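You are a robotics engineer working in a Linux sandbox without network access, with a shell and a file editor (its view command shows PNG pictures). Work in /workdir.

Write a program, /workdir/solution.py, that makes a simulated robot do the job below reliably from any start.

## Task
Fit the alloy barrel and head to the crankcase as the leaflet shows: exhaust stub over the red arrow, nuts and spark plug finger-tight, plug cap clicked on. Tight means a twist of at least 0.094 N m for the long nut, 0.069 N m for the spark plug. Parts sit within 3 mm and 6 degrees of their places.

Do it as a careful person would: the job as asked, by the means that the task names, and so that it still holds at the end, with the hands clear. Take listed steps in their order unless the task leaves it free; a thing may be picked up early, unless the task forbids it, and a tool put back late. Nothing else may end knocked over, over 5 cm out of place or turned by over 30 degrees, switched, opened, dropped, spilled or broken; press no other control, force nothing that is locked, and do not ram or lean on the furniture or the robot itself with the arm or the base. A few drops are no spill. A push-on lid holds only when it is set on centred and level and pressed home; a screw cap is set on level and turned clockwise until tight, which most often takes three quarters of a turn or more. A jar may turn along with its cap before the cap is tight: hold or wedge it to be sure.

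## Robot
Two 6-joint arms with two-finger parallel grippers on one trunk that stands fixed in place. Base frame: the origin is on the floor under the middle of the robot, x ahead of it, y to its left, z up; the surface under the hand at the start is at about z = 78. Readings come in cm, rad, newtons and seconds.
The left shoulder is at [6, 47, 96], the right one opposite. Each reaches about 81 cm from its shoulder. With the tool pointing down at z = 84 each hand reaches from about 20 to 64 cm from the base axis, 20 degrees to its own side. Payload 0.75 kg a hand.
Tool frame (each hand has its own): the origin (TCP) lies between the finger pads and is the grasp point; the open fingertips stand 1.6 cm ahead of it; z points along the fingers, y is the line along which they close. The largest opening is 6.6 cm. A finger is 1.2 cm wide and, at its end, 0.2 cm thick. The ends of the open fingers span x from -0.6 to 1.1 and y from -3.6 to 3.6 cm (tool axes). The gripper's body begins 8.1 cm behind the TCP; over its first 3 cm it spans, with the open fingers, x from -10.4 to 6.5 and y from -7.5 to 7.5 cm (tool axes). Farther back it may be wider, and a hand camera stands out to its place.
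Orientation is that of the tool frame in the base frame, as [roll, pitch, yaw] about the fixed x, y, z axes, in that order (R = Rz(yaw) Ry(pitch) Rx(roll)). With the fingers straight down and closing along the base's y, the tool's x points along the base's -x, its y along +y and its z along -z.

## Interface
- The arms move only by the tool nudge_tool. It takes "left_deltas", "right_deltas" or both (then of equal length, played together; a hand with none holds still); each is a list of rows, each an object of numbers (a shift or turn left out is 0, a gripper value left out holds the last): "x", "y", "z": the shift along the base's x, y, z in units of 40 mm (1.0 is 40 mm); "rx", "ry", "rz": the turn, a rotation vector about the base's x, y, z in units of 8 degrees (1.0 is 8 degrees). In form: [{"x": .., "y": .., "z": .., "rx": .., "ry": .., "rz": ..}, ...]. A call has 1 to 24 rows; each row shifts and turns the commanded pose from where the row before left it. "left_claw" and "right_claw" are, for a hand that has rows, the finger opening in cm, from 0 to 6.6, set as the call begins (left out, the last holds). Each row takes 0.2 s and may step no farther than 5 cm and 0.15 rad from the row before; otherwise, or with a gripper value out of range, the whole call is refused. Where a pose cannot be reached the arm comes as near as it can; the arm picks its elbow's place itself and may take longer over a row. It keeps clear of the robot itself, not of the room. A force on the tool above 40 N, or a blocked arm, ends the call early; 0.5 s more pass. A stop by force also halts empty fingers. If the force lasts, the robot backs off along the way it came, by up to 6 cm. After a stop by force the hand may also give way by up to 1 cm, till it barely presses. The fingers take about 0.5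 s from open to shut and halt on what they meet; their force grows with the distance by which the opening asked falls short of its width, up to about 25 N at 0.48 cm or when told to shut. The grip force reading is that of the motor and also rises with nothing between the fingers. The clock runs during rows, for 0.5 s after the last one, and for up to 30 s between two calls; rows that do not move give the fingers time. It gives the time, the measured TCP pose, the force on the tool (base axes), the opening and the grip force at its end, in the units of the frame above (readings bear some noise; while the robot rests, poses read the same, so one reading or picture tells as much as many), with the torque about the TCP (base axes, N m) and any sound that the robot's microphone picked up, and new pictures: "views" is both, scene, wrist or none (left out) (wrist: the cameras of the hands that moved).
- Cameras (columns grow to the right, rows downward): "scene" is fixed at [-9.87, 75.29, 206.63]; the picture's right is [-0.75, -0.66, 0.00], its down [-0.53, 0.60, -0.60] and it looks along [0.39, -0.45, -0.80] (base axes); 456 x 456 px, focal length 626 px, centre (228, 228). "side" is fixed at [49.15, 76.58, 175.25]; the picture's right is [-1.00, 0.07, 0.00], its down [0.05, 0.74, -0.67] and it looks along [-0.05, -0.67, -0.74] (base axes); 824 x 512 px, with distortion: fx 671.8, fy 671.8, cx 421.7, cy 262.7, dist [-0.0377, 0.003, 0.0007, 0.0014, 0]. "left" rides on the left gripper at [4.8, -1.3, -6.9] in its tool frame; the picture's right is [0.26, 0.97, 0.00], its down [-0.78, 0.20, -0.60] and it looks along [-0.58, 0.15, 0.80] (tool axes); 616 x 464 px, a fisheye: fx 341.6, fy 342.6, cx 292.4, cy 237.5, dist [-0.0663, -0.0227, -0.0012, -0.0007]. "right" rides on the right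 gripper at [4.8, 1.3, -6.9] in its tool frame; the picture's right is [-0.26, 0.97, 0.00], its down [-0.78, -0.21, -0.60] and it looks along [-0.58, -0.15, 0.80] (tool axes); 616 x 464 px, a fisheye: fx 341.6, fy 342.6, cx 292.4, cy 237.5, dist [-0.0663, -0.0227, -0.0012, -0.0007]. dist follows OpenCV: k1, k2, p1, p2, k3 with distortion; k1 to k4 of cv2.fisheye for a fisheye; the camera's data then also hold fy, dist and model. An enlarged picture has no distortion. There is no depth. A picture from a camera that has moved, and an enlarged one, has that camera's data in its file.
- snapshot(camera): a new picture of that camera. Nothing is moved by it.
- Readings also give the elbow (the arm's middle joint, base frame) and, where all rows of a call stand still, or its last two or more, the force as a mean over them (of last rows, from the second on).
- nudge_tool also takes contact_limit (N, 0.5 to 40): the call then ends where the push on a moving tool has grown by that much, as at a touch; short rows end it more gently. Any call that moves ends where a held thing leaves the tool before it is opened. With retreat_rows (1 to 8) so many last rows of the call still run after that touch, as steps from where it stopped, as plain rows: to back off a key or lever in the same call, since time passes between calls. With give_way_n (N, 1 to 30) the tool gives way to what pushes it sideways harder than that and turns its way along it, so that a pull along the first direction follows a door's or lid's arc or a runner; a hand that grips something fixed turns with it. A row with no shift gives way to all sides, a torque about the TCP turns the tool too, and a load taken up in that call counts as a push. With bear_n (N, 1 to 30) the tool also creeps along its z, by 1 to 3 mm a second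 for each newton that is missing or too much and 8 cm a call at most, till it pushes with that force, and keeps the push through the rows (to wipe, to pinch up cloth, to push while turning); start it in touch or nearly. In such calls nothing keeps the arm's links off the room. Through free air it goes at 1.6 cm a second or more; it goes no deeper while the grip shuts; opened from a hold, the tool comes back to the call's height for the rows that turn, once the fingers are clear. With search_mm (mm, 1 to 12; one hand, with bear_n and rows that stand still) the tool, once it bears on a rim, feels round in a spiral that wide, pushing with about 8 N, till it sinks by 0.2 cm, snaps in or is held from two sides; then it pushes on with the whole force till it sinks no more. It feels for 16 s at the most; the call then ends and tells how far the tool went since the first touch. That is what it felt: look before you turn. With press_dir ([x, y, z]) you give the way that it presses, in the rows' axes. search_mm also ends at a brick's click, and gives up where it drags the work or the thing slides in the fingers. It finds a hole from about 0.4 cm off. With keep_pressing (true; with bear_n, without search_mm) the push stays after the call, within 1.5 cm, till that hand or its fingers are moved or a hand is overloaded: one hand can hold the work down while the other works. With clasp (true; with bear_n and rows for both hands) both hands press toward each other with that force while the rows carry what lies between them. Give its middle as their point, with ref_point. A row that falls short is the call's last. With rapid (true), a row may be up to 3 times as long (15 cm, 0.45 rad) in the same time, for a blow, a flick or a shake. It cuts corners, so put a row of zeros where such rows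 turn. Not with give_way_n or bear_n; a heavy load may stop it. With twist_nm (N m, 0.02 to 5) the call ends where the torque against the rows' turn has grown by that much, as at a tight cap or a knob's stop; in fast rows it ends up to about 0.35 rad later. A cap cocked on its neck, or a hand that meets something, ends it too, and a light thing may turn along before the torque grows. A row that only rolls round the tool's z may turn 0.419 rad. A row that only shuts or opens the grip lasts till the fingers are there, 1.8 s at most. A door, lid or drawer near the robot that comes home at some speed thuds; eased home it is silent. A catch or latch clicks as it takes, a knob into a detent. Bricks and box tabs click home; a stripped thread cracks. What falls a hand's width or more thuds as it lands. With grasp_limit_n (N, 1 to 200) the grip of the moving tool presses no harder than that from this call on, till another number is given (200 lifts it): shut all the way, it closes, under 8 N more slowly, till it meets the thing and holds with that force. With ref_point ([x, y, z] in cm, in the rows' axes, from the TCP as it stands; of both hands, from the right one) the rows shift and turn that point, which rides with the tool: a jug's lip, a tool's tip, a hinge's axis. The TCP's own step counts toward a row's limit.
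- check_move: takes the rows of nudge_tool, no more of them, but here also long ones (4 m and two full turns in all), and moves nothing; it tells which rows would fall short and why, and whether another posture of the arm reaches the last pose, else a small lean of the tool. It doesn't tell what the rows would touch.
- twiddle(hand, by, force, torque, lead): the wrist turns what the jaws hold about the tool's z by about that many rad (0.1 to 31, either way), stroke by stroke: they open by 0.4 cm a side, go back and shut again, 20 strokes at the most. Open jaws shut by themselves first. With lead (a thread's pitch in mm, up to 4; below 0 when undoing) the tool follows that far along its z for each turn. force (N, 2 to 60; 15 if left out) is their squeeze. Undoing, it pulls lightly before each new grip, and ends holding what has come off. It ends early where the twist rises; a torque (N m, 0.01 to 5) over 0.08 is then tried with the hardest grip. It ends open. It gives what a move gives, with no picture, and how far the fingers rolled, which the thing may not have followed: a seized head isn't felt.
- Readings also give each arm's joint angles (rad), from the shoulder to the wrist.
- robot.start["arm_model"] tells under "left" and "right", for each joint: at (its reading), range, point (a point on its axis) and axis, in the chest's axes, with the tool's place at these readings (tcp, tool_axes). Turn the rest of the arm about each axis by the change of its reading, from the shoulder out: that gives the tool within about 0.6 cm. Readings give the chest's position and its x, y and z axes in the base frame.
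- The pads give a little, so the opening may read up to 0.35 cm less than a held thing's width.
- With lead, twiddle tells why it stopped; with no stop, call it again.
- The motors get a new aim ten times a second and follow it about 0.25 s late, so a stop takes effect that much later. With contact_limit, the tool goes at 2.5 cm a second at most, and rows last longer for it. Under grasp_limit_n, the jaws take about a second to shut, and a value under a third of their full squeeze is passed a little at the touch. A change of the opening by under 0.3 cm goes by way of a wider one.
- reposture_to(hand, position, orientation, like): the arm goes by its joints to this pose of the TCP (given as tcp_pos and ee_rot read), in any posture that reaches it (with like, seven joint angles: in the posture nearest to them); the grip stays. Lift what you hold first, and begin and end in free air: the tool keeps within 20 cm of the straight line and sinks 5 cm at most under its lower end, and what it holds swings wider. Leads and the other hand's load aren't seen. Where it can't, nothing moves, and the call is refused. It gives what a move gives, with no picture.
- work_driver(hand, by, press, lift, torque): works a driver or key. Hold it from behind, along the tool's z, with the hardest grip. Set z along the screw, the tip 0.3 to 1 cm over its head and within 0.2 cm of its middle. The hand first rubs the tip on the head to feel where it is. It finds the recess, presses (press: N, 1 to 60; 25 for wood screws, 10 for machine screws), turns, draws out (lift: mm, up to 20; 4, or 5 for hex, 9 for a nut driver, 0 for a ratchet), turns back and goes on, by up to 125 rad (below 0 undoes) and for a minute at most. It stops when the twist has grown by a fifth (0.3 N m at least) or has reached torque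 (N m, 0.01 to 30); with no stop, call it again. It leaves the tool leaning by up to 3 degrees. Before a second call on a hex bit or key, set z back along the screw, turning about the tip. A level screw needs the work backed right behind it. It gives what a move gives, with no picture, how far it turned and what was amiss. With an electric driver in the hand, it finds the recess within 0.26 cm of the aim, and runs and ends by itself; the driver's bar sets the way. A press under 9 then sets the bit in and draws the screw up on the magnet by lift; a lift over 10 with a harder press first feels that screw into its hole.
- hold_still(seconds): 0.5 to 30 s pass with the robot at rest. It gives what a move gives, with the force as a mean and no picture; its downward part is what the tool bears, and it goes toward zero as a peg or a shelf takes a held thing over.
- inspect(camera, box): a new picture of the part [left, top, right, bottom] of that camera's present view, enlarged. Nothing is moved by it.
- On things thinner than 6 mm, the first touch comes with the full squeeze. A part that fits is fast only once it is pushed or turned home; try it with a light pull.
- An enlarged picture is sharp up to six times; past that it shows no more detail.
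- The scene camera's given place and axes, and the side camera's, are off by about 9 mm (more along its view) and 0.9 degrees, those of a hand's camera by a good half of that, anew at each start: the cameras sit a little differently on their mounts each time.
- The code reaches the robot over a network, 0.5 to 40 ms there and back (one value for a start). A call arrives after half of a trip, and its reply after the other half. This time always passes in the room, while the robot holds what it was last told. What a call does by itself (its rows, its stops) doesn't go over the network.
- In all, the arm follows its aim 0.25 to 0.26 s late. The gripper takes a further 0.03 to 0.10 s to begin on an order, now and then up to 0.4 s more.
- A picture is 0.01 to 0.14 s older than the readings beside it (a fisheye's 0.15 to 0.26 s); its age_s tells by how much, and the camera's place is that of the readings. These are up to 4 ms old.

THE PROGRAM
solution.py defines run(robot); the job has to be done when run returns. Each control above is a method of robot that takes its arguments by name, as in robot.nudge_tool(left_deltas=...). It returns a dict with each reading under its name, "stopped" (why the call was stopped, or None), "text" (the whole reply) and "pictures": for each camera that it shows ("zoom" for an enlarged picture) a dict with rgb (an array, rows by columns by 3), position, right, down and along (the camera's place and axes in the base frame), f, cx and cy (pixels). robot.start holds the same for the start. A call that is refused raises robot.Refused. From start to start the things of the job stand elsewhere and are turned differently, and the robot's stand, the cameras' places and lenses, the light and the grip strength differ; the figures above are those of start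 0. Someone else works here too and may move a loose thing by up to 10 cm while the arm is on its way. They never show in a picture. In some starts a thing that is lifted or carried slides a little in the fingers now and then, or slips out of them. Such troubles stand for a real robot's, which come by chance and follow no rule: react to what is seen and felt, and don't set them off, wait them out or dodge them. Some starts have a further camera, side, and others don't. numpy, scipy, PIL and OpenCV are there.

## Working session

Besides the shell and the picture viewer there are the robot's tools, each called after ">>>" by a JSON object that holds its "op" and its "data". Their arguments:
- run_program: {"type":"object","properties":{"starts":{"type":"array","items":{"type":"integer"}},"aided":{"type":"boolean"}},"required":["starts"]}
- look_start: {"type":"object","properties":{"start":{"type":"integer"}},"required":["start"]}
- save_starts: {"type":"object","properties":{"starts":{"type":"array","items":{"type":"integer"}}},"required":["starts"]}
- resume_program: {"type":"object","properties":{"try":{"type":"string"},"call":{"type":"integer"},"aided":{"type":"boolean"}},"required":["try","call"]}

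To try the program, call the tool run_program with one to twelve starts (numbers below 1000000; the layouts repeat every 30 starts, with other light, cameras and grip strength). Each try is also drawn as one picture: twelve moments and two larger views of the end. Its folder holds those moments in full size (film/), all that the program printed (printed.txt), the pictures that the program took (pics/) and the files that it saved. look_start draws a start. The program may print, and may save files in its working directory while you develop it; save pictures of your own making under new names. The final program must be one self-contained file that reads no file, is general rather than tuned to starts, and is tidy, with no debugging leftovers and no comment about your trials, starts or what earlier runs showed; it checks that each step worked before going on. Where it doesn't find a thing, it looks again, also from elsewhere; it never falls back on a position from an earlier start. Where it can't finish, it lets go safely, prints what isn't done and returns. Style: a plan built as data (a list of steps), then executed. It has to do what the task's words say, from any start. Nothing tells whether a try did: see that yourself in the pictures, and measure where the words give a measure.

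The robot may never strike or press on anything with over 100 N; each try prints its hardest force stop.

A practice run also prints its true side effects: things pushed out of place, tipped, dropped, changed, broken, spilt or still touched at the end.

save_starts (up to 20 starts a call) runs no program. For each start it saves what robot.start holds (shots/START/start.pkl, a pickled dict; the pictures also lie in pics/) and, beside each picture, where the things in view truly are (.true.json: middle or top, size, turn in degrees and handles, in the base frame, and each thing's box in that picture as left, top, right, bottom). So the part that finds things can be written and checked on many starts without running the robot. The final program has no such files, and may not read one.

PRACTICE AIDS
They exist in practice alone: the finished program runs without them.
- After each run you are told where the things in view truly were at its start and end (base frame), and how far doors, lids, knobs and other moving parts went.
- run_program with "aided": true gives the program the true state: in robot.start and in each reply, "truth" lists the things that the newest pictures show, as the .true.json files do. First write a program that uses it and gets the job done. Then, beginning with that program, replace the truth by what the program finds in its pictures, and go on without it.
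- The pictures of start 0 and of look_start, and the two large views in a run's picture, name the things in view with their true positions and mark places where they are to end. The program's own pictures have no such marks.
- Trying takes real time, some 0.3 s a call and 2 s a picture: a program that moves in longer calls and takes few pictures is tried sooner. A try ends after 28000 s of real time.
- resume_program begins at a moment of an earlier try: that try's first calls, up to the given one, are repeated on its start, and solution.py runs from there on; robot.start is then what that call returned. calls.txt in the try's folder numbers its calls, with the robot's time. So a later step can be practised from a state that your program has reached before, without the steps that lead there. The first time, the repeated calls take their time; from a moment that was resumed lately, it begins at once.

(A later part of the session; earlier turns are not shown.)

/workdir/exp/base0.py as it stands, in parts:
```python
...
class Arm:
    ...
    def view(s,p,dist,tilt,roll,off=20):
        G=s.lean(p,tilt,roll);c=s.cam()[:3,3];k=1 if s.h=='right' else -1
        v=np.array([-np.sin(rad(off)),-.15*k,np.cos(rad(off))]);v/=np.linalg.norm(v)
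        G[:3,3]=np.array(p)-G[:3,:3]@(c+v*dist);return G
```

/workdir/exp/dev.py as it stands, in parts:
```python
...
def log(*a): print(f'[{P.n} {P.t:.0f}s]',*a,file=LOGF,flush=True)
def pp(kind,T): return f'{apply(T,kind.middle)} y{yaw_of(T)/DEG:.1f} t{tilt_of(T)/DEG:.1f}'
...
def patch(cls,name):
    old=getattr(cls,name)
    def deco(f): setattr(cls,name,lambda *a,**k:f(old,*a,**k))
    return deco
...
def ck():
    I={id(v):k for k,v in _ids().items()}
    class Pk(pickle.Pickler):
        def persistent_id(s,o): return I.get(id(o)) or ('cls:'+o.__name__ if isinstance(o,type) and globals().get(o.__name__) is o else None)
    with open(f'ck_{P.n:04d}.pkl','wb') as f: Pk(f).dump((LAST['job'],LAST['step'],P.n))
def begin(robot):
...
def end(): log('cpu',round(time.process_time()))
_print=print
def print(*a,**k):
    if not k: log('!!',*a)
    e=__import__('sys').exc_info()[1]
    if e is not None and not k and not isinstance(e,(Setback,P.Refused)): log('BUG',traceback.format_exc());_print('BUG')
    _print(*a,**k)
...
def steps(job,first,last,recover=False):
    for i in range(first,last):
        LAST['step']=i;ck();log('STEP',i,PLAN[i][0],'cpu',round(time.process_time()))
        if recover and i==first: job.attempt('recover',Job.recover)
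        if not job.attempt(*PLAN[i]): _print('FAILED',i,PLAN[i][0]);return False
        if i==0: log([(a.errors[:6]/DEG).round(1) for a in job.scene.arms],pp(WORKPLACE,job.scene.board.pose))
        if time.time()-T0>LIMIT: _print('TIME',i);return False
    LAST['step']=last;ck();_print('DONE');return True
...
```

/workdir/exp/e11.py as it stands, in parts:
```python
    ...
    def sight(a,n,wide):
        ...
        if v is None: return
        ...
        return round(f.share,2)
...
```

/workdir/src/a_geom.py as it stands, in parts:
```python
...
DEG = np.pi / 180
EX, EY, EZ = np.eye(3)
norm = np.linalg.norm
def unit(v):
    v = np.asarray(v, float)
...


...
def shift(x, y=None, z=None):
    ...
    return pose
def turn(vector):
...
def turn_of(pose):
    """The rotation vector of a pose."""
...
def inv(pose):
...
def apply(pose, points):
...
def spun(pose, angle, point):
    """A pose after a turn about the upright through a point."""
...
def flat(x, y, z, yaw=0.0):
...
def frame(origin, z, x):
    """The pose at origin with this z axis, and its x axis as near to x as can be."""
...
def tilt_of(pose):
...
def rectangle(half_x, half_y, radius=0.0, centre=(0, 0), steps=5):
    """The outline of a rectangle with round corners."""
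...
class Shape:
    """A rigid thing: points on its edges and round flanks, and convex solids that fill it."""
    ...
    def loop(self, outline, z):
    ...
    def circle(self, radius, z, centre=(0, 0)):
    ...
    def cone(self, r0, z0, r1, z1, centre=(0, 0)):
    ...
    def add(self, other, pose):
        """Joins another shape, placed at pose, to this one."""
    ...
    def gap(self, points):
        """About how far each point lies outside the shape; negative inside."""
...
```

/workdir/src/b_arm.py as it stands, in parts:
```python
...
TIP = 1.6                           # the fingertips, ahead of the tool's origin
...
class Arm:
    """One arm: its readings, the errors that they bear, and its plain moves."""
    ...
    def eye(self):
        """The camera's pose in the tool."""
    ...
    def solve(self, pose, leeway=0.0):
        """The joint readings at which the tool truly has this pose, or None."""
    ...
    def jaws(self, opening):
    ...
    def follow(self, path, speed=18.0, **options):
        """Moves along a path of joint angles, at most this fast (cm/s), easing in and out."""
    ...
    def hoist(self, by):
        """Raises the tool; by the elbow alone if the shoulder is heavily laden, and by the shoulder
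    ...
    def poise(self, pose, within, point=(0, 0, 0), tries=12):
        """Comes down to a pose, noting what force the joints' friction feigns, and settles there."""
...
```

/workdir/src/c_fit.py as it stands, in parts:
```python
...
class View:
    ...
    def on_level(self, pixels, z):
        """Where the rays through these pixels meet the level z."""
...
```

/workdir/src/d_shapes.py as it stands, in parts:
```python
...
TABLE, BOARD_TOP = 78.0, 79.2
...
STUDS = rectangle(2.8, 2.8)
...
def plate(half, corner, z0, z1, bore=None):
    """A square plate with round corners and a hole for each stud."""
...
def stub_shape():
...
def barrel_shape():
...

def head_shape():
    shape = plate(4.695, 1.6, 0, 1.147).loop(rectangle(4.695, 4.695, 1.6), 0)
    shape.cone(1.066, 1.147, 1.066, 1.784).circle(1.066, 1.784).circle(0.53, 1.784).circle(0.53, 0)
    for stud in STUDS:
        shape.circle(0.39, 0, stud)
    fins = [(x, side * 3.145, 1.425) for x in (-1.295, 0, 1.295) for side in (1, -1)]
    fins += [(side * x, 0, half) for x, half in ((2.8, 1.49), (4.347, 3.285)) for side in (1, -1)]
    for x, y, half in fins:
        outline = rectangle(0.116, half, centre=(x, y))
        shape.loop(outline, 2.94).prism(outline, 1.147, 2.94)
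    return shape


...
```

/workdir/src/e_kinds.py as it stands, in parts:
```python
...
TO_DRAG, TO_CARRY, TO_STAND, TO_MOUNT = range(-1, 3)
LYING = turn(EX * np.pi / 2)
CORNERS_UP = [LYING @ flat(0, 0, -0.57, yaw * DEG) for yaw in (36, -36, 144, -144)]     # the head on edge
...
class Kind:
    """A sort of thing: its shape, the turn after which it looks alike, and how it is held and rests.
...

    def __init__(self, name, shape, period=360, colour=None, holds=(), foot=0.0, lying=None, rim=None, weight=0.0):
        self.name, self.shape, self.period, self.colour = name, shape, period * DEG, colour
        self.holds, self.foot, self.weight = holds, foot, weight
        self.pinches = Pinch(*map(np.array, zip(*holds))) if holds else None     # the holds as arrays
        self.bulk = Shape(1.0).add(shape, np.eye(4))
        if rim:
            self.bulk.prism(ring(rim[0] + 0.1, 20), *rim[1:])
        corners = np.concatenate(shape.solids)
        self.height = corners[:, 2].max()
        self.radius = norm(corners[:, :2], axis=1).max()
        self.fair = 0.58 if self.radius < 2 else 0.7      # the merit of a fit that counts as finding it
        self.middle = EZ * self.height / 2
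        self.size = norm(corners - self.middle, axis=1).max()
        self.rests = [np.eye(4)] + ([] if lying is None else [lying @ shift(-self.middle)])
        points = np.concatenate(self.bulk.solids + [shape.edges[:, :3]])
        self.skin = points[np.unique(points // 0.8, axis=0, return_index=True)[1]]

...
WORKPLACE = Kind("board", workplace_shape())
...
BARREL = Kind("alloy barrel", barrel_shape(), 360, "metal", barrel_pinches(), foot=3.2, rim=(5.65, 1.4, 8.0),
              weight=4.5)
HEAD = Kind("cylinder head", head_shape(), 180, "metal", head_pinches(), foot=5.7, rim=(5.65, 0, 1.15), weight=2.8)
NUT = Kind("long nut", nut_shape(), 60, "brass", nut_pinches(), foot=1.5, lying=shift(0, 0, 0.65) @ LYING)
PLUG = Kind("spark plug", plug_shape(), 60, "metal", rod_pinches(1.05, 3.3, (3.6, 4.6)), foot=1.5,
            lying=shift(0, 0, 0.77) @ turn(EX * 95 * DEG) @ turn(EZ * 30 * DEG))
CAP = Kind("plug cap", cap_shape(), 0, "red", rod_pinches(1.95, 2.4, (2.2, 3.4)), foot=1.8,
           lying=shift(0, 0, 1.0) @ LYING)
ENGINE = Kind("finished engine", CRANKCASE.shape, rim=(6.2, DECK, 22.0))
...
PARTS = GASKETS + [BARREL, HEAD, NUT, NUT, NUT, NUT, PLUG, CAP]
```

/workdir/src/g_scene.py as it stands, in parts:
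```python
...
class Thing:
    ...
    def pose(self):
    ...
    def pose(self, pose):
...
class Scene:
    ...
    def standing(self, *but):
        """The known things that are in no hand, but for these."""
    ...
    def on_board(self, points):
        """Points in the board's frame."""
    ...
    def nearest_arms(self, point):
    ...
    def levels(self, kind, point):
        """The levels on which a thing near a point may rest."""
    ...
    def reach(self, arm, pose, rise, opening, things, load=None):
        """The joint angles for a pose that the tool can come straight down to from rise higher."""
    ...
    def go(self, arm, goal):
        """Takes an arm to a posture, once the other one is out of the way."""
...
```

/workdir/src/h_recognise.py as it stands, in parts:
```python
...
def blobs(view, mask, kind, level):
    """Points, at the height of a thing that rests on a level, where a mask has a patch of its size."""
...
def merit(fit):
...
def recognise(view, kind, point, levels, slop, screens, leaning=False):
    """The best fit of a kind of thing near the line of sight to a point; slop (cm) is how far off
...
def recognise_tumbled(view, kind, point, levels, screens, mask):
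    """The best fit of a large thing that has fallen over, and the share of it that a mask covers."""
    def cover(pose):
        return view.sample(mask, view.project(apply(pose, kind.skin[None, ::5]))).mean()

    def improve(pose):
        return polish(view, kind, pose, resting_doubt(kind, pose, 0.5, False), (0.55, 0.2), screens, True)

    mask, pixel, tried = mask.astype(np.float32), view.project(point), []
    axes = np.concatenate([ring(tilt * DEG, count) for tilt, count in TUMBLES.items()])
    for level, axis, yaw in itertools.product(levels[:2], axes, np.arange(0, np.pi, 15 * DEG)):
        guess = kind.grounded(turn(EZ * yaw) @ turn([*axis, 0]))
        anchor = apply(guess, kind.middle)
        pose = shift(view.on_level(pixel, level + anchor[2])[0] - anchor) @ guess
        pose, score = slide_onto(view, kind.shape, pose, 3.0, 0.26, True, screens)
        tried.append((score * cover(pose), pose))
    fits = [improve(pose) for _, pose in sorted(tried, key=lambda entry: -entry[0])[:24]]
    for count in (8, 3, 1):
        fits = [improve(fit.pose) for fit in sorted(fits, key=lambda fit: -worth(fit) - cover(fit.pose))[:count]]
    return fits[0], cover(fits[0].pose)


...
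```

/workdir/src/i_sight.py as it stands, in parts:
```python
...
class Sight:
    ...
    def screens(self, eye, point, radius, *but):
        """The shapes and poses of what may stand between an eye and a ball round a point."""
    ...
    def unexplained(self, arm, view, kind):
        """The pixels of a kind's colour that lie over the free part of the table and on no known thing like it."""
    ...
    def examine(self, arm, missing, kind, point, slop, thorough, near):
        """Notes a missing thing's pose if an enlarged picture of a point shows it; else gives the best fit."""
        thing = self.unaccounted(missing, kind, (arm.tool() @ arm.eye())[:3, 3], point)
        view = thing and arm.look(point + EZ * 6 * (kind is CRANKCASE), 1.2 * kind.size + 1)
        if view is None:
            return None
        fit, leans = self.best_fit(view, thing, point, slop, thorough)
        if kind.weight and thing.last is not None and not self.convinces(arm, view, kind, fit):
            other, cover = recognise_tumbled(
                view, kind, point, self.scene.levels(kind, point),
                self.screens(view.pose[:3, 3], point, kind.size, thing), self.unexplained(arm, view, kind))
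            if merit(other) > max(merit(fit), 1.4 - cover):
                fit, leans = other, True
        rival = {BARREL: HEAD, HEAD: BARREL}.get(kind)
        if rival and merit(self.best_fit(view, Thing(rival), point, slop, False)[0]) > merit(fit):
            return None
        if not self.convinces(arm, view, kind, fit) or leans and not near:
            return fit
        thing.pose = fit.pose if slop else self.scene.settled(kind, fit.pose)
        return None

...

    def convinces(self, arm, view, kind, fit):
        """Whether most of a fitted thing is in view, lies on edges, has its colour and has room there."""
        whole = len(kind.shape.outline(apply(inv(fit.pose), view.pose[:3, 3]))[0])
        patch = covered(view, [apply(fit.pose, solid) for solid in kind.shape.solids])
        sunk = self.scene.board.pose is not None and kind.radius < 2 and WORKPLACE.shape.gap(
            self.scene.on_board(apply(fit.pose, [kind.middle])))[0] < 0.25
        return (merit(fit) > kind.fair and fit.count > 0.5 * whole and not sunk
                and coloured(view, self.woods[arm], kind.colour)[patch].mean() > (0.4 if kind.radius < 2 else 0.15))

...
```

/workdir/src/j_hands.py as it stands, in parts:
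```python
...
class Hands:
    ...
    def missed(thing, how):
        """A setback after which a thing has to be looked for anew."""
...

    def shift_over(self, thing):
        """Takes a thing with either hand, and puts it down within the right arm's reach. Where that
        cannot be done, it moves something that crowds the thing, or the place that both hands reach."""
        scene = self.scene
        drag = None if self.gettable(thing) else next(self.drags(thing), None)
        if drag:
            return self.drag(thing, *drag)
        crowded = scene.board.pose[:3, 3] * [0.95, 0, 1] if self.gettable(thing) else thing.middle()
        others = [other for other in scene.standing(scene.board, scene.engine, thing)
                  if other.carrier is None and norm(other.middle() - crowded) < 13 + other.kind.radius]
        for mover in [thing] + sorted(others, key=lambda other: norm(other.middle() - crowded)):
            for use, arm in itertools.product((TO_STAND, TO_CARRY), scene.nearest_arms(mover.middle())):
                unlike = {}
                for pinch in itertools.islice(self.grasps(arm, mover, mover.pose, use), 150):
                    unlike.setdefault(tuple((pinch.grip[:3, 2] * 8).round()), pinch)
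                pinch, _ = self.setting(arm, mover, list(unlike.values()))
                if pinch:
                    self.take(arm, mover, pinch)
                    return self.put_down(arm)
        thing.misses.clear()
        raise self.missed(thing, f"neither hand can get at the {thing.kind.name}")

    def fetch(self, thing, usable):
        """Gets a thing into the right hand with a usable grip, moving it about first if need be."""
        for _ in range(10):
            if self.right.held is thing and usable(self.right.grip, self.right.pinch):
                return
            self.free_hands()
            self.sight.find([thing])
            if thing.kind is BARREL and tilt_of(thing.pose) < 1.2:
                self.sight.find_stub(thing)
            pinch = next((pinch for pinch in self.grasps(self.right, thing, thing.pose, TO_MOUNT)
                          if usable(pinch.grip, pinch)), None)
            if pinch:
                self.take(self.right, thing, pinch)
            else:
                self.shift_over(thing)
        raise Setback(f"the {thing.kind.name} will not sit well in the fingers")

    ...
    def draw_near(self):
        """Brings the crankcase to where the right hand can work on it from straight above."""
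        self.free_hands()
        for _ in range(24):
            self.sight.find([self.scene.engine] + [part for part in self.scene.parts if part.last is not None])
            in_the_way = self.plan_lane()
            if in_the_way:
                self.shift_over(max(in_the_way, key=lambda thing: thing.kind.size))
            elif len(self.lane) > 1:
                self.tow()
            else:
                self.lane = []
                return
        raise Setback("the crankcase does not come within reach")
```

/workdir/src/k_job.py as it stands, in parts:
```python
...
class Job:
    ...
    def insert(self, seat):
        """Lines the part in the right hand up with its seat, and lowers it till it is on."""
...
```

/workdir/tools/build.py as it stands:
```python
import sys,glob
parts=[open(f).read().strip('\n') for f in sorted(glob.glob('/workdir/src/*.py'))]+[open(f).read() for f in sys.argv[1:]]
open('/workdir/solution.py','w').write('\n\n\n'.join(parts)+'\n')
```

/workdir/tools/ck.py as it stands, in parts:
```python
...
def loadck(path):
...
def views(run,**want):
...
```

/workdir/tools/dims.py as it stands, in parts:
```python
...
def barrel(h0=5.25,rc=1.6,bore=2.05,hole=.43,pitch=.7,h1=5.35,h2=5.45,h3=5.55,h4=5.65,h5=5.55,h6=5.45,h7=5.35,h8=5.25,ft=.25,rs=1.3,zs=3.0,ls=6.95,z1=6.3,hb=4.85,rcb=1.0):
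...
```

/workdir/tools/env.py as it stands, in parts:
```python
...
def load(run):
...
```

```bash
cd /workdir; for s in 662 665 666 667 668 670 671; do echo "== $s"; f=runs/058_start$s/log.txt; n=$(grep -n DROP $f | tail -1 | cut -d: -f1); sed -n "$n,\$p" $f | grep -E 'DROP|!!|PICK| (9[5-9]|10[0-9])\.[0-9 ]*\] y.*\| true|FAILED' | cut -c1-190 | head -9; done; grep -h -A12 'DROP alloy' runs/058*/log.txt | grep -E 'DROP|examine' | cut -c1-170 | head -12
```

```text
== 662
[835 1115s]  DROP plug cap [ 42.51 -22.92 105.42] y-137.4 t0.8 engine [ 44.23 -20.96]
[904 1195s]    examine r plug cap m0.40 n87 False [ 41.69 -19.67 101.53] y-16.2 t83.0 | true [42.2, -20.2, 100.2] y-144.0 t69 z[98.0, 102.4]
[907 1199s]    examine r plug cap m0.42 n87 False [ 41.95 -19.46 101.03] y-6.7 t90.2 | true [42.2, -20.2, 100.2] y-144.0 t69 z[98.0, 102.4]
[968 1270s]    examine r plug cap m0.47 n87 False [ 42.   -20.46 100.98] y175.4 t89.5 | true [42.2, -20.2, 100.2] y-144.0 t69 z[98.0, 102.4]
[971 1274s]    examine r plug cap m0.44 n96 False [ 40.84 -20.97 102.67] y-153.5 t52.5 | true [42.2, -20.2, 100.2] y-144.0 t69 z[98.0, 102.4]
[1042 1362s] !! Setback in 'again plug cap': the plug cap is nowhere to be seen
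[1042 1362s] FAILED 18
== 665
[983 1348s]  DROP spark plug [ 44.06 -18.23 106.17] y-71.3 t0.3 engine [ 44.33 -20.49]
[1184 1602s] !! Setback in 'again spark plug': the spark plug is nowhere to be seen
[1184 1602s] FAILED 16
== 666
[1012 1345s]  DROP spark plug [ 43.35 -24.23 106.06] y126.8 t1.1 engine [ 42.66 -21.83]
[1089 1430s]    examine r spark plug m0.36 n102 False [ 28.46 -23.57  98.95] y-94.6 t96.3 | true [42.1, -21.0, 99.9] y47.0 t75 z[97.9, 101.9]
[1090 1430s]    examine r spark plug m0.41 n106 False [ 29.25 -17.48 101.79] y-179.8 t102.4 | true [42.1, -21.0, 99.9] y47.0 t75 z[97.9, 101.9]
[1093 1434s]    examine r spark plug m0.30 n82 False [ 27.54 -19.   100.7 ] y176.2 t94.9 | true [42.1, -21.0, 99.9] y47.0 t75 z[97.9, 101.9]
[1096 1437s]    examine r spark plug m0.35 n97 False [ 27.63 -25.   102.3 ] y178.8 t61.2 | true [42.1, -21.0, 99.9] y47.0 t75 z[97.9, 101.9]
[1246 1616s] !! Setback in 'again spark plug': the spark plug is nowhere to be seen
[1246 1616s] FAILED 16
== 667
[694 1001s]  DROP long nut [ 46.71 -23.85 104.52] y-145.6 t0.2 engine [ 44.84 -22.03]
[768 1088s]    examine r long nut m0.65 n88 True [ 44.8  -23.18 100.56] y-43.0 t89.7 | true [45.9, -23.1, 99.4] y135.0 t59 z[97.7, 101.0]
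[768 1088s]  PICK right long nut [ 44.8  -23.18 100.56] y-43.0 t89.7 lean 45 use 1 cost 1.0
[772 1094s]    refit r long nut m0.58 n104  d [-0.55 -1.16  0.13] [ 4.7 -7.9  6.6] [ 44.25 -24.34 100.69] y-36.8 t98.4 | true [45.9, -23.1, 99.4] y135.0 t59 z[97.7, 101.0] 
[772 1094s]    examine r long nut m0.66 n108 True [ 44.28 -24.21 101.29] y145.6 t50.5 | true [45.9, -23.1, 99.4] y135.0 t59 z[97.7, 101.0]
[780 1105s] !! Setback in 'again long nut': the fingers missed the long nut
[867 1198s]    examine r long nut m0.68 n120 True [ 44.56 -23.48 101.34] y-30.9 t116.3 | true [45.9, -23.1, 99.3] y135.0 t60 z[97.7, 100.9]
[870 1201s]    examine r long nut m0.67 n95 True [ 45.92 -23.02  98.87] y145.3 t89.0 | true [45.9, -23.1, 99.3] y135.0 t60 z[97.7, 100.9]
[870 1201s]  PICK right long nut [ 45.92 -23.02  98.87] y145.3 t89.0 lean 22 use 0 cost 3.8
== 668
[722 1102s]  DROP long nut [ 43.98 -18.06 104.21] y-69.8 t0.5 engine [ 41.72 -19.06]
[805 1196s]    examine r long nut m0.60 n85 False [ 40.39 -17.71 101.75] y-22.9 t52.8 | true [42.2, -17.9, 99.1] y-73.0 t72 z[98.0, 100.3]
[808 1200s]    examine r long nut m0.55 n100 False [ 39.58 -17.92 101.67] y-0.7 t50.5 | true [42.2, -17.9, 99.1] y-73.0 t72 z[98.0, 100.3]
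[896 1298s]    examine r long nut m0.63 n102 True [ 41.33 -18.89 101.49] y-21.6 t23.1 | true [42.2, -17.9, 99.1] y-73.0 t72 z[98.0, 100.3]
[899 1301s]    examine r long nut m0.55 n92 False [ 41.93 -18.19 100.36] y-74.2 t112.4 | true [42.2, -17.9, 99.1] y-73.0 t72 z[98.0, 100.3]
[974 1389s] !! Setback in 'again long nut': the long nut is nowhere to be seen
[974 1389s] FAILED 12
== 670
[684 941s]  DROP long nut [ 50.03 -27.92 104.25] y-130.8 t0.6 engine [ 47.34 -29.07]
[699 961s]  PICK left base gasket [41.49  6.55 79.99] y5.7 t0.2 lean 0 use 2 cost 0.0
[724 990s]  PICK right base gasket [41.54  6.4  80.05] y30.0 t0.0 lean 20 use 2 cost 0.1
[748 1023s]  PICK right copper head gasket [55.28  5.9  80.07] y-8.3 t0.1 lean 40 use 1 cost 0.3
[769 1050s]  PICK left copper head gasket [41.39  6.53 80.05] y15.4 t0.0 lean 0 use 2 cost 0.0
[793 1079s]  PICK right copper head gasket [41.56  6.51 80.05] y30.2 t0.0 lean 20 use 2 cost 0.1
[819 1109s]  PICK left copper head gasket [41.6   6.51 80.05] y30.0 t0.0 lean 0 use 2 cost 0.0
[843 1138s]  PICK right copper head gasket [41.47  6.35 80.05] y30.0 t0.0 lean 20 use 2 cost 0.1
[865 1165s]  PICK right copper head gasket [41.44  6.37 80.05] y45.2 t0.0 lean 20 use 2 cost 0.1
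== 671
[687 913s]  DROP long nut [ 45.33 -23.9  104.48] y34.2 t0.2 engine [ 45.64 -22.83]
[758 996s]    examine r long nut m0.63 n112 False [ 46.11 -25.02 101.69] y139.3 t46.6 | true [45.8, -25.1, 99.6] y7.0 t39 z[98.0, 101.3]
[759 996s]    examine r long nut m0.38 n72 False [ 40.97  -6.43 100.59] y-90.3 t90.0 | true [45.8, -25.1, 99.6] y7.0 t39 z[98.0, 101.3]
[762 1000s]    examine r long nut m0.52 n94 False [ 46.11 -24.65 101.56] y135.7 t47.2 | true [45.8, -25.1, 99.6] y7.0 t39 z[98.0, 101.3]
[765 1004s]    examine r long nut m0.50 n92 False [43.11 -6.27 99.62] y-129.1 t41.1 | true [45.8, -25.1, 99.6] y7.0 t39 z[98.0, 101.3]
[865 1112s]    examine r long nut m0.56 n103 False [ 44.91 -25.53 101.81] y-9.5 t35.6 | true [45.8, -25.1, 99.6] y7.0 t39 z[98.0, 101.3]
[868 1116s]    examine r long nut m0.56 n100 False [ 45.87 -26.31 101.78] y-23.4 t51.9 | true [45.8, -25.1, 99.6] y7.0 t39 z[98.0, 101.3]
[966 1233s] !! Setback in 'again long nut': the long nut is nowhere to be seen
[966 1233s] FAILED 14
[496 739s]  DROP alloy barrel [ 39.61 -54.03  88.38] y158.4 t59.8 engine [ 44.24 -20.62]
[508 755s]    examine r alloy barrel m0.82 n334 True [ 37.36 -54.75  81.99] y157.8 t0.8 | true [37.3, -54.0, 82.0] y158.0 t0 z[78.0, 86.0]
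[508 755s]    examine r alloy barrel m0.82 n334 True [ 37.36 -54.75  81.99] y157.8 t0.8 | true [37.3, -54.0, 82.0] y158.0 t0 z[78.0, 86.0]
[576 850s]  DROP alloy barrel [ 52.68 -44.68  87.4 ] y9.6 t60.0 engine [ 44.91 -21.95]
[588 866s]    examine r alloy barrel m0.13 n74 False [ 53.28 -45.78  82.01] y-158.1 t1.4 | true [53.0, -43.7, 82.5] y20.0 t17 z[76.5, 88.4]
[588 866s]    examine r alloy barrel m0.13 n74 False [ 53.28 -45.78  82.01] y-158.1 t1.4 | true [53.0, -43.7, 82.5] y20.0 t17 z[76.5, 88.4]
[592 876s]    examine r alloy barrel m0.91 n268 True [ 52.54 -42.89  82.42] y20.4 t16.4 | true [53.0, -43.7, 82.5] y20.0 t17 z[76.5, 88.4]
[592 876s]    examine r alloy barrel m0.91 n268 True [ 52.54 -42.89  82.42] y20.4 t16.4 | true [53.0, -43.7, 82.5] y20.0 t17 z[76.5, 88.4]
[595 883s]    examine r alloy barrel m0.82 n305 True [ 52.46 -42.89  82.59] y20.5 t16.5 | true [53.0, -43.7, 82.5] y20.0 t17 z[76.5, 88.4]
[595 883s]    examine r alloy barrel m0.82 n305 True [ 52.46 -42.89  82.59] y20.5 t16.5 | true [53.0, -43.7, 82.5] y20.0 t17 z[76.5, 88.4]
```

```bash
cd /workdir; export OMP_NUM_THREADS=1 OPENBLAS_NUM_THREADS=1; cat > /tmp/e.py <<'E'
import sys;sys.path.insert(0,'tools');from sub import *
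sub('d','''def head_shape():''','''def fallen_barrel_shape():
    """The barrel with the edges that show when it lies on its side."""
    shape, flange = barrel_shape(), rectangle(3.88, 3.88, 1.1)
    shape.edges = np.r_[plate(4.67, 1.55, 7.61, 8.0, bore=2.06).edges, stub_shape().edges]
    shape.loop(rectangle(4.67, 4.67, 1.55), 7.61).loop(flange, 1.25).loop(flange * 1.02, 1.93)
    for z in 2.87 + 0.713 * np.arange(7):
        shape.add(Shape(0.9).loop(rectangle(4.68, 4.68, 1.55), z), np.eye(4))
    for stud in STUDS:
        shape.circle(0.39, 1.25, stud)
    return shape.cone(2.42, 0, 2.42, 1.25).circle(2.42, 0.12).circle(2.06, 0)


def head_shape():''')
sub('e','''HEAD = Kind(''','''FALLEN_BARREL = Kind("alloy barrel", fallen_barrel_shape(), 360, "metal", foot=3.2,
                     rests=[shift(0, 0, 5.45) @ LYING @ flat(0, 0, -4, roll * DEG) for roll in range(56, 310, 15)])
HEAD = Kind(''')
sub('e','''foot=0.0, lying=None, rim=None, weight=0.0):''','''foot=0.0, rests=(UPRIGHT,), rim=None, weight=0.0):''')
sub('e','''        self.holds, self.foot, self.weight = holds, foot, weight
''','''        self.holds, self.foot, self.rests, self.weight = holds, foot, rests, weight
''')
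sub('e','''        self.rests = [np.eye(4)] + ([] if lying is None else [lying @ shift(-self.middle)])
''','')
sub('e','''LYING = turn(EX * np.pi / 2)''','''UPRIGHT, LYING = np.eye(4), turn(EX * np.pi / 2)''')
sub('e','''foot=1.5, lying=shift(0, 0, 0.65) @ LYING)''','''foot=1.5,
           rests=[UPRIGHT, shift(0, 0, 0.65) @ LYING @ shift(0, 0, -1.5)])''')
sub('e','''lying=shift(0, 0, 0.77) @ turn(EX * 95 * DEG) @ turn(EZ * 30 * DEG))''','''rests=[UPRIGHT, shift(0, 0, 0.77) @ turn(EX * 95 * DEG) @ flat(0, 0, -3.15, 30 * DEG)])''')
sub('e','''lying=shift(0, 0, 1.0) @ LYING)''','''rests=[UPRIGHT, shift(0, 0, 1.0) @ LYING @ shift(0, 0, -2.485)])''')
E
python3 - <<'E'
exec(open('/workdir/tools/env.py').read());pickle.dump({k.name:k.rests for k in PARTS},open('/tmp/rests.pkl','wb'))
E
python3 /tmp/e.py; grep -n "rests" src/*.py | cut -c1-150
cat > /tmp/t4.py <<'E'
exec(open('tools/ck.py').read())
old=pickle.load(open('/tmp/rests.pkl','rb'));print(max(np.abs(np.array(old[k.name])-k.rests).max() for k in PARTS))
R='runs/058_start669';job=loadck(R+'/ck_0411.pkl');s=job.scene;S=job.sight;arm=job.right
T=np.load('/tmp/T.npy')@turn(EZ*np.pi);C=apply(T,BARREL.middle);V={}
for v in views(R,kind='alloy barrel'):
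    if v.z['n']>200: V.setdefault(v.z['n'],v)
ims=[];K=FALLEN_BARREL
for n,v in list(V.items())[int(sys.argv[1]):36:2]:
    p=v.on_level(v.size/2,84)[0];t=time.time();b=blobs(v,S.unexplained(arm,v,BARREL),BARREL,BOARD_TOP)
    if b and norm(b[0]-p)<6: p=b[0]
    f=recognise(v,K,p,s.levels(K,p),.5,S.screens(v.pose[:3,3],p,K.size))
    print(n,round(norm(p-C),1),'m',round(merit(f),2),f.count,S.convinces(arm,v,K,f),apply(f.pose,K.middle)-C,(turn_of(inv(T)@f.pose)/DEG).round(),round(time.time()-t,1))
E
python3 /tmp/t4.py 0 > /tmp/a.txt & python3 /tmp/t4.py 1; wait; cat /tmp/a.txt
```

```text
src/d_shapes.py:66:    """A hexagon that rests, and is best held, across y."""
src/e_kinds.py:100:    """A sort of thing: its shape, the turn after which it looks alike, and how it is held and rests.
src/e_kinds.py:103:    def __init__(self, name, shape, period=360, colour=None, holds=(), foot=0.0, rests=(UPRIGHT,), rim=None, weight=0.0):
src/e_kinds.py:105:        self.holds, self.foot, self.rests, self.weight = holds, foot, rests, weight
src/e_kinds.py:120:        """A pose, shifted so that the thing rests on the level zero with its middle over the origin."""
src/e_kinds.py:135:                     rests=[shift(0, 0, 5.45) @ LYING @ flat(0, 0, -4, roll * DEG) for roll in range(56, 310, 15)])
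src/e_kinds.py:138:           rests=[UPRIGHT, shift(0, 0, 0.65) @ LYING @ shift(0, 0, -1.5)])
src/e_kinds.py:140:            rests=[UPRIGHT, shift(0, 0, 0.77) @ turn(EX * 95 * DEG) @ flat(0, 0, -3.15, 30 * DEG)])
src/e_kinds.py:142:           rests=[UPRIGHT, shift(0, 0, 1.0) @ LYING @ shift(0, 0, -2.485)])
src/g_scene.py:101:        """The exact pose of a thing that rests flat at about this pose; the same pose if it leans."""
src/g_scene.py:104:        for rest, level in itertools.product(kind.rests, (TABLE, BOARD_TOP, BOARD_TOP + RISER_HEIGHT * raised)):
src/h_recognise.py:75:    """Points, at the height of a thing that rests on a level, where a mask has a patch of its size."""
src/h_recognise.py:109:    rests = kind.rests
src/h_recognise.py:111:        rests = [shift(0, 0, kind.middle[2] * abs(math.cos(tilt)) + 0.6 * math.sin(tilt)) @ turn(EX * tilt)
src/h_recognise.py:114:        rests = [turn([*axis, 0]) for tilt in (7, 20) for axis in ring(tilt * DEG, 8 if tilt > 10 else 4)]
src/h_recognise.py:115:    for rest in rests:
src/i_sight.py:172:        """The best fit of a thing near a point, however it rests; tells also whether it leans."""
src/j_hands.py:130:        spots, rests = self.spots(arm, thing), thing.kind.rests
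src/j_hands.py:131:        aims = [(rests[0], TO_MOUNT), (rests[0], TO_STAND)] + [(rest, TO_STAND) for rest in rests[1:]]
0.0
211 2.3 m 0.28 159 False [ 0.73  0.95 -0.39] [  3.   8. 164.] 6.9
239 40.3 m 0.24 125 False [-18.05  41.79   3.63] [  -6.  -10. -139.] 7.5
249 11.4 m 0.25 125 False [-3.24 -7.14  0.52] [-115. -133.  -23.] 3.3
262 45.4 m 0.26 133 False [-16.71  40.88   0.21] [-96.  26.  19.] 6.8
270 11.1 m 0.22 113 False [-7.17 12.36  2.2 ] [  -1.   -9. -179.] 4.0
278 0.7 m 0.91 382 True [-0.01  0.11 -0.02] [-0.  1.  1.] 3.4
288 2.6 m 0.79 374 True [-0.1   0.07  0.05] [ 0. -0.  0.] 3.4
307 74.0 m 0.25 119 False [-17.99  62.66  -0.85] [-10.  -4. -27.] 7.9
312 4.8 m 0.76 433 True [0.09 0.16 0.1 ] [-0. -0.  1.] 3.7
324 0.6 m 0.52 137 False [ 3.23 -1.49 -0.51] [-176.  -35.    4.] 3.3
346 54.4 m -0.3 0 False [24.42 49.22  0.03] [ -2.  12. 135.] 2.2
357 0.6 m 0.79 378 True [-0.06  0.14 -0.16] [  -3.   -0. -180.] 3.3
371 36.7 m 0.39 99 False [-14.09  33.95   1.36] [170.  39.  -7.] 3.3
387 89.0 m 0.22 97 False [-19.97  89.04  -0.04] [ 82.   2. -28.] 3.5
393 0.8 m 0.93 322 True [-0.1  -0.01  0.13] [-0. -0.  0.] 3.3
400 1.1 m 0.83 321 True [0.02 0.16 0.18] [-0.  0.  0.] 3.2
424 2.2 m 0.7 363 False [-0.11  0.09  0.15] [   0.   -0. -179.] 3.7
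452 7.1 m 0.33 155 False [-0.6  -5.06 -0.33] [174.  14.   1.] 3.6
0.0
207 10.3 m 0.14 92 False [0.03 6.53 1.5 ] [-14.   4. -12.] 3.9
218 3.7 m 0.38 203 False [-0.53 -1.66 -0.73] [  -9. -179.   -6.] 3.5
240 70.8 m 0.24 127 False [-21.06  65.77  -0.29] [ -9.   1. -32.] 8.6
261 78.1 m 0.39 185 False [-15.26  72.56   1.69] [ 79. -19.  18.] 6.4
263 59.9 m 0.51 204 False [-15.36  51.71   0.62] [  14.  112. -132.] 7.1
274 57.5 m 0.45 176 False [15.26 46.79  1.71] [152.  32. -16.] 6.2
281 1.3 m 0.55 206 False [ 2.61 -0.68 -3.04] [  -1.   -0. -178.] 3.2
300 1.9 m 0.81 395 True [-0.09  0.08 -0.03] [-0.  0. -0.] 3.3
308 49.5 m 0.21 135 False [-19.04  43.57   1.58] [161.  55.  -6.] 4.1
321 1.1 m 0.89 275 True [-0.04 -0.04  0.1 ] [-0.  0.  0.] 3.1
342 10.8 m 0.18 103 False [-5.28 10.81  1.63] [ -29. -136. -108.] 3.7
350 4.8 m 0.76 435 True [0.05 0.15 0.09] [-0. -0.  1.] 3.5
360 0.7 m 0.82 233 True [-0.22  0.04  0.15] [0. 0. 6.] 3.2
376 43.2 m 0.43 198 False [-17.59  35.26   1.73] [ -63. -112. -108.] 8.1
388 77.9 m 0.41 220 False [-2.21 74.9   1.63] [  2.  12. 134.] 7.2
396 0.9 m 0.74 359 True [-0.09  0.07  0.18] [-0.  0.  1.] 3.6
420 12.2 m 0.26 114 False [-1.38  5.02  1.14] [ 92. 142. -10.] 3.8
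431 1.1 m 0.43 165 False [ 0.21  2.   -0.53] [-0.  5.  1.] 3.3
```

```bash
cd /workdir; export OMP_NUM_THREADS=1 OPENBLAS_NUM_THREADS=1; cat > /tmp/e.py <<'E'
import sys;sys.path.insert(0,'tools');from sub import *
sub('e','''holds=(), foot=0.0, rests=(UPRIGHT,), rim=None, weight=0.0):''','''holds=(), foot=0.0, rests=(UPRIGHT,), rim=None, weight=0):''')
sub('i','''            other, cover = recognise_tumbled(
                view, kind, point, self.scene.levels(kind, point),
                self.screens(view.pose[:3, 3], point, kind.size, thing), self.unexplained(arm, view, kind))
            if merit(other) > max(merit(fit), 1.4 - cover):
''','''            other, needed = self.fallen_fit(arm, view, thing, point)
            if merit(other) > max(merit(fit), needed):
''')
sub('i','''    def convinces(self''','''    def fallen_fit(self, arm, view, thing, point):
        """The best fit of a barrel or head that has fallen over, and the merit that it needs."""
        kind, levels = thing.kind, self.scene.levels(thing.kind, point)[:2]
        screens = self.screens(view.pose[:3, 3], point, kind.size, thing)
        if kind is BARREL:
            return recognise(view, FALLEN_BARREL, point, levels, 0.5, screens), 0.6
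        fit, cover = recognise_tumbled(view, kind, point, levels, screens, self.unexplained(arm, view, kind))
        return fit, 1.4 - cover

    def convinces(self''')
sub('h','itertools.product(levels[:2], axes','itertools.product(levels, axes')
sub('j','''    def shift_over(self''','''    def tip_up(self, barrel):
        """Tips a barrel that lies on its side back onto its foot, with both fingertips high on its top."""
        scene, opening, rise = self.scene, 3.0, 4.5
        hinge = frame(apply(barrel.pose, 1.4 * EZ) - 5.45 * EZ, EZ, barrel.pose[:3, 2])
        track = [apply(hinge @ turn(-EY * angle * DEG), [7.6 + back, 0, 9.2])
                 for angle, back in ((0, 2), (0, 0.3), (16, 0), (32, 0), (48, 0))]
        if WORKPLACE.shape.gap(scene.on_board(apply(hinge, [[-8, 0, -1]])))[0] > 0:
            raise self.missed(barrel, "the barrel has no room on the table to be stood up")
        for lean, arm, side in itertools.product((0, 0.25, 0.5, 0.8), scene.nearest_arms(track[0]), (1, -1)):
            down = unit(lean * unit((track[0] - arm.shoulder) * [1, 1, 0]) - EZ)
            tools = [frame(tip, down, side * hinge[:3, 0]) @ shift(-EZ * TIP) for tip in track]
            path = [scene.reach(arm, tools[0], rise, opening, scene.standing())]
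            path += [scene.reach(arm, tool, 1.0, opening, scene.standing(barrel)) for tool in tools[1:]]
            if all(q is not None for q in path) and np.ptp(path, axis=0).max() < 1.2:
                arm.jaws(opening)
                scene.go(arm, arm.solve(shift(0, 0, rise) @ tools[0]))
                arm.poise(tools[0], 0.3, tries=4)
                arm.follow(path, 6.0)
                arm.hoist(rise)
                return
        raise self.missed(barrel, "neither hand can stand the barrel up")

    def find(self, things):
        """Finds things, and stands the barrel up if it has fallen over."""
        self.sight.find(things)
        for thing in things:
            if thing.kind is BARREL and tilt_of(thing.pose) > 1.2:
                self.tip_up(thing)
                raise self.missed(thing, "the barrel had fallen over")

    def shift_over(self''')
sub('j','''            self.sight.find([thing])
            if thing.kind is BARREL and tilt_of(thing.pose) < 1.2:''','''            self.find([thing])
            if thing.kind is BARREL:''')
sub('j','''            self.sight.find([self.scene.engine] + [part''','''            self.find([self.scene.engine] + [part''')
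sub('j','''                arm.hoist(rise)
                return
''','''                arm.hoist(rise)
                barrel.pose = hinge @ turn(-EY * np.pi / 2) @ inv(hinge) @ barrel.pose
                return
''')
E
python3 /tmp/e.py; grep -n -A8 "^def frame" src/a_geom.py; cat exp/r1.py; cat > exp/r6.py <<'E'
ATTEMPTS=4
class Stop(BaseException): pass
@patch(Hands,'tip_up')
def _(old,s,b):
    ck();log(' TIPUP',pp(BARREL,b.pose));old(s,b);log(' TIPPED',s.right.force)
@patch(Hands,'tow')
def _(old,s): raise Stop
def run(robot):
    job,step=begin(robot)
    try: steps(job,step,step+1,True)
    except Stop: log('stop at tow')
    except Exception: log(traceback.format_exc());_print(traceback.format_exc()[-600:])
    end()
E
python3 tools/build.py exp/dev.py exp/r6.py; echo /workdir/runs/058_start669/ck_0197.pkl > resume.txt; ls fix.py; cat > /tmp/t5.py <<'E'
exec(open('tools/ck.py').read())
R='runs/058_start669';job=loadck(R+'/ck_0411.pkl');s=job.scene
th=[p for p in s.parts if p.kind is BARREL][0]
class Ok(Exception):pass
def j(a,o): raise Ok(a.side)
Arm.jaws=j
T=np.load('/tmp/T.npy')@turn(EZ*np.pi)
for d in ((0,0),(12,0),(-12,-8),(14,18),(-18,50)):
  o=[]
  for yaw in range(0,360,45):
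    th.pose=shift(*d,0)@spun(T,yaw*DEG,apply(T,BARREL.middle))
    try: job.hands.tip_up(th)
    except Exception as e: o.append(str(e)[:18])
  print(d,o)
E
python3 /tmp/t5.py
```

```text
95:def frame(origin, z, x):
96-    """The pose at origin with this z axis, and its x axis as near to x as can be."""
97-    pose = shift(origin)
98-    pose[:3, 2] = unit(z)
99-    pose[:3, 1] = unit(np.cross(z, x))
100-    pose[:3, 0] = np.cross(pose[:3, 1], pose[:3, 2])
101-    return pose
102-
103-
ATTEMPTS=7
def run(robot):
    job,step=begin(robot)
    try: steps(job,step,len(PLAN))
    except Exception: log(traceback.format_exc());_print(traceback.format_exc()[-600:])
    end()
(0, 0) ['right', 'right', 'right', 'right', 'right', 'right', 'right', 'right']
(12, 0) ['right', 'right', 'right', 'right', 'right', 'right', 'right', 'right']
(-12, -8) ['neither hand can s', 'neither hand can s', 'the barrel has no ', 'the barrel has no ', 'neither hand can s', 'neither hand can s', 'neither hand can s', 'neither hand can s']
(14, 18) ['right', 'right', 'right', 'neither hand can s', 'right', 'right', 'right', 'right']
(-18, 50) ['left', 'the barrel has no ', 'the barrel has no ', 'the barrel has no ', 'the barrel has no ', 'left', 'left', 'left']
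ls: cannot access 'fix.py': No such file or directory
```

>>> {"op": "resume_program", "data": {"try": "058_start669", "call": 197, "aided": true}}

```text
start 669: the program ran to its end; ended at 455 s after 101 calls; force stops 0; side effects: none; picture: runs/059_start669/film.png
truly, at the start (base frame, cm): crankcase middle [52.0, 3.1, 89.2], turned 70.0 degrees; base gasket middle [41.2, 21.5, 80.1], turned -84.0 degrees; alloy barrel middle [64.6, -18.5, 82.7], turned -69.0 degrees; copper head gasket middle [55.0, 21.0, 80.0], turned -98.0 degrees; cylinder head middle [38.9, -22.9, 80.7], turned 103.0 degrees; long nut middle [36.8, 31.0, 80.7], turned 129.0 degrees; long nut middle [63.6, 5.6, 79.5], turned -34.0 degrees; long nut middle [46.1, 30.1, 80.7], turned 121.0 degrees; long nut middle [40.1, 13.3, 80.7], turned -90.0 degrees; spark plug middle [48.8, 37.3, 81.2], turned -117.0 degrees; plug cap middle [34.0, 11.8, 80.5], turned 119.0 degrees; engine parts board middle [49.0, 4.0, 79.3], turned -90.0 degrees
truly, at the end (base frame, cm): crankcase middle [52.0, 3.1, 89.2], turned 70.0 degrees; base gasket middle [41.2, 21.5, 80.1], turned -84.0 degrees; alloy barrel middle [44.3, -45.8, 82.0], turned 2.0 degrees; copper head gasket middle [55.0, 21.0, 80.0], turned -98.0 degrees; cylinder head middle [57.7, -49.3, 79.8], turned 82.0 degrees; long nut middle [36.8, 31.0, 80.7], turned 129.0 degrees; long nut middle [63.6, 5.6, 79.5], turned -34.0 degrees; long nut middle [46.1, 30.1, 80.7], turned 121.0 degrees; long nut middle [40.1, 13.3, 80.7], turned -90.0 degrees; spark plug middle [48.8, 37.3, 81.2], turned -117.0 degrees; plug cap middle [34.0, 11.8, 80.5], turned 119.0 degrees; vice jaw middle [32.0, -59.0, 85.0], slid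 to 0.0 (shut 0.0, open 8.0); vice screw bar middle [24.5, -59.0, 82.6], turned to 0.0 degrees (shut 0.0, open 200.0); rag middle [70.8, -50.2, 78.3], its own corners [[59.7, -40.2, 78.3], [60.6, -60.6, 78.3], [81.1, -59.8, 78.3], [80.3, -39.4, 78.4]], 100% lying open
truly, parts that move: vice jaw slides from 0 (shut) to 80 (open) mm: 0 at the start, 0 to 0 on the way, 0 at the end; vice screw bar turns from 0 (shut) to 200 (open) degrees: 0 at the start, 0 to 0 on the way, 0 at the end
Setback in 'draw the crankcase within reach': the barrel had fallen over
Setback in 'draw the crankcase within reach': the right arm was stopped in row 8 (right hand): the held thing left the tool; the commanded pose is now the measured one
```

```bash
cd /workdir; cut -c1-200 runs/059*/log.txt | head -70
```

```text
[197 294s] resumed right [ 0.15  0.11 -0.46 -0.02 -0.62  0.62]
[197 294s] resumed left [-0.74 -5.95 -9.03  0.04  2.09  1.7 ]
[197 294s] STEP 2 draw the crankcase within reach cpu 2
[197 294s]  RECOVER
[204 303s]    refit r crankcase m0.94 n528  d [ 0.02 -0.03 -0.02] [-0.2  0.  -0.2] [52.27  2.06 89.11] y69.1 t0.2 | true [52.0, 3.1, 89.2] y70.0 t0 z[79.2, 99.3] 
[207 306s]    examine r alloy barrel m0.32 n110 False [ 47.83 -24.06  83.82] y89.4 t19.0 | true [50.0, -35.6, 83.4] y-9.0 t90 z[76.6, 90.1]
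[207 306s]    examine r alloy barrel m0.32 n110 False [ 47.83 -24.06  83.82] y89.4 t19.0 | true [50.0, -35.6, 83.4] y-9.0 t90 z[76.6, 90.1]
[210 315s]   sweep r [ 42.76 -28.98  79.2 ] ['alloy barrel']
[211 315s]    examine r alloy barrel m0.18 n100 False [ 54.09 -30.22  83.25] y-98.2 t1.6 | true [50.0, -35.6, 83.4] y-9.0 t90 z[76.6, 90.1]
[211 315s]    examine r alloy barrel m0.83 n488 True [ 50.14 -36.74  83.52] y-9.9 t90.0 | true [50.0, -35.6, 83.4] y-9.0 t90 z[76.6, 90.1]
[214 329s]    examine r alloy barrel m0.34 n163 False [ 49.78 -34.4   80.87] y-1.8 t23.8 | true [50.0, -35.6, 83.4] y-9.0 t90 z[76.6, 90.1]
[214 329s]    examine r alloy barrel m0.34 n163 False [ 49.78 -34.4   80.87] y-1.8 t23.8 | true [50.0, -35.6, 83.4] y-9.0 t90 z[76.6, 90.1]
[217 338s]   sweep r [ 54.37 -11.13  79.2 ] ['alloy barrel']
[220 343s]   sweep r [ 54.16 -46.    79.2 ] ['alloy barrel']
[221 343s]    examine r alloy barrel m0.32 n130 False [ 49.5  -39.14  82.  ] y80.3 t1.1 | true [50.0, -35.6, 83.4] y-9.0 t90 z[76.6, 90.1]
[221 343s]    examine r alloy barrel m0.61 n194 False [ 51.04 -36.79  83.7 ] y-7.1 t90.4 | true [50.0, -35.6, 83.4] y-9.0 t90 z[76.6, 90.1]
[224 349s]    examine r alloy barrel m0.34 n163 False [ 53.39 -33.41  82.24] y-90.9 t21.0 | true [50.0, -35.6, 83.4] y-9.0 t90 z[76.6, 90.1]
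[224 349s]    examine r alloy barrel m0.81 n399 True [ 50.04 -36.62  83.61] y171.6 t90.2 | true [50.0, -35.6, 83.4] y-9.0 t90 z[76.6, 90.1]
[224 349s]  TIPUP [ 50.04 -36.62  83.61] y171.6 t90.2
[228 361s]    settle True 1 [ 0.04 -0.02 -0.15] [ 0.  -0.1  0.2]
[230 366s]  TIPPED [ 0.8 -0.5 -4.2]
[230 366s] !! Setback in 'draw the crankcase within reach': the barrel had fallen over
[230 366s]  RECOVER
[235 371s]    refit r crankcase m0.91 n581  d [-0.04 -0.02 -0.04] [0.  0.2 0.1] [52.23  2.04 89.12] y69.3 t0.2 | true [52.0, 3.1, 89.2] y70.0 t0 z[79.2, 99.3] 
[238 375s]    examine r alloy barrel m0.81 n402 True [ 51.09 -30.85  82.59] y-83.5 t25.9 | true [50.8, -30.0, 82.6] y-82.0 t26 z[75.8, 89.3]
[238 375s]    examine r alloy barrel m0.81 n402 True [ 51.09 -30.85  82.59] y-83.5 t25.9 | true [50.8, -30.0, 82.6] y-82.0 t26 z[75.8, 89.3]
[238 375s]  PICK right alloy barrel [ 51.09 -30.85  82.59] y-83.5 t25.9 lean 16 use 2 cost 0.1
[242 385s]    refit r alloy barrel m0.81 n297  d [ 0.07 -0.05 -0.  ] [ 0.8 -0.7  0.4] [ 51.15 -30.9   82.59] y-82.7 t26.8 | true [50.8, -30.0, 82.6] y-82.0 t26 z[75.8, 89.3] 
[243 387s]    settle True 0 [-0.02  0.09 -0.09] [0.2 0.  0.1]
[249 393s]    sink left -0.22 moved [-0.12  0.02 -4.53] [0.1 0.3 0.1] F [0.8 1.2 2.1]
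[252 395s]    settle True 3 [-0.07  0.01 -0.19] [-0.   0.3 -0.3]
[256 400s]    grip r alloy barrel m0.78 n259  d [ 0.09 -0.06 -0.01] [0.6 0.  1.2] [ 50.83 -31.03  88.16] y-84.2 t26.1 | true [50.5, -30.1, 88.2] y-83.0 t26 z[81.6, 94.7] w3.65
[259 405s]    grip r alloy barrel m0.77 n243  d [ 0.02 -0.02 -0.01] [0.  0.1 0. ] [ 43.72 -45.48  85.5 ] y-1.1 t0.9 | true [44.4, -45.3, 85.6] y0.0 t2 z[81.4, 89.8] w3.65
[260 408s]    settle True 0 [ 0.05 -0.08  0.37] [ 0.2 -0.3  0.2]
[265 413s]    sink left 0.05 moved [ 0.12 -0.04 -1.48] [-0.2 -0.4  0.4] F [-2.1  0.3  3.3]
[265 413s]  RELEASE alloy barrel [ 43.63 -45.98  81.87] y0.5 t0.7 w 3.68 F [-2.1  0.3  3.3]
[269 417s]    refit r alloy barrel m0.79 n264  d [ 0.16 -0.11 -0.1 ] [0.4 0.8 0.7] [ 43.54 -45.97  81.89] y0.7 t0.9 | true [44.3, -45.8, 82.0] y2.0 t0 z[78.0, 86.0] 
[269 417s]  PICK right cylinder head [ 38.65 -23.68  80.67] y102.4 t0.0 lean 0 use 2 cost 0.0
[273 422s]    refit r cylinder head m0.91 n398  d [-0.01  0.04 -0.03] [-0.2  0.2 -0. ] [ 38.64 -23.64  80.64] y102.3 t0.3 | true [38.9, -22.9, 80.7] y103.0 t0 z[79.2, 82.2] 
[275 424s]    settle True 1 [0.06 0.04 0.08] [ 0. -0. -0.]
[278 427s]    sink left -0.01 moved [-0.01  0.04 -1.63] [ 0.  -0.  -0.2] F [1.  0.1 2.2]
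[279 428s]    settle True 1 [ 0.01  0.05 -0.15] [-0.1  0.1 -0.2]
[283 432s]    grip r cylinder head m0.90 n352  d [-0.01  0.05  0.01] [ 0.2  0.  -0. ] [ 38.29 -23.9   85.41] y102.7 t1.2 | true [38.5, -23.2, 85.4] y103.0 t1 z[83.8, 87.1] w5.86
[287 440s]    grip r cylinder head m0.88 n342  d [0.35 0.01 0.99] [-0.   8.8  0.4] [ 51.87 -59.8   81.47] y74.5 t8.8 | true [52.8, -58.8, 81.7] y75.0 t8 z[79.4, 84.0] w5.86
[288 442s]   nudge_tool {} stopped in row 8 (right hand): the held thing left the tool; the commanded pose is now the measured one
[288 442s] !! Setback in 'draw the crankcase within reach': the right arm was stopped in row 8 (right hand): the held thing left the tool; the commanded pose is now the measured one
[288 442s]  RECOVER
[295 451s]    refit r crankcase m0.94 n453  d [ 0.01  0.02 -0.04] [0.1 0.1 0. ] [52.24  2.07 89.12] y69.3 t0.1 | true [52.0, 3.1, 89.2] y70.0 t0 z[79.2, 99.3] 
[298 454s]    examine r cylinder head m0.93 n451 True [ 56.93 -50.4   79.56] y80.8 t2.5 | true [57.7, -49.3, 79.8] y82.0 t3 z[77.9, 81.6]
[298 454s]    examine r cylinder head m0.93 n451 True [ 56.93 -50.4   79.56] y80.8 t2.5 | true [57.7, -49.3, 79.8] y82.0 t3 z[77.9, 81.6]
[298 454s] stop at tow
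[298 454s] cpu 42
```

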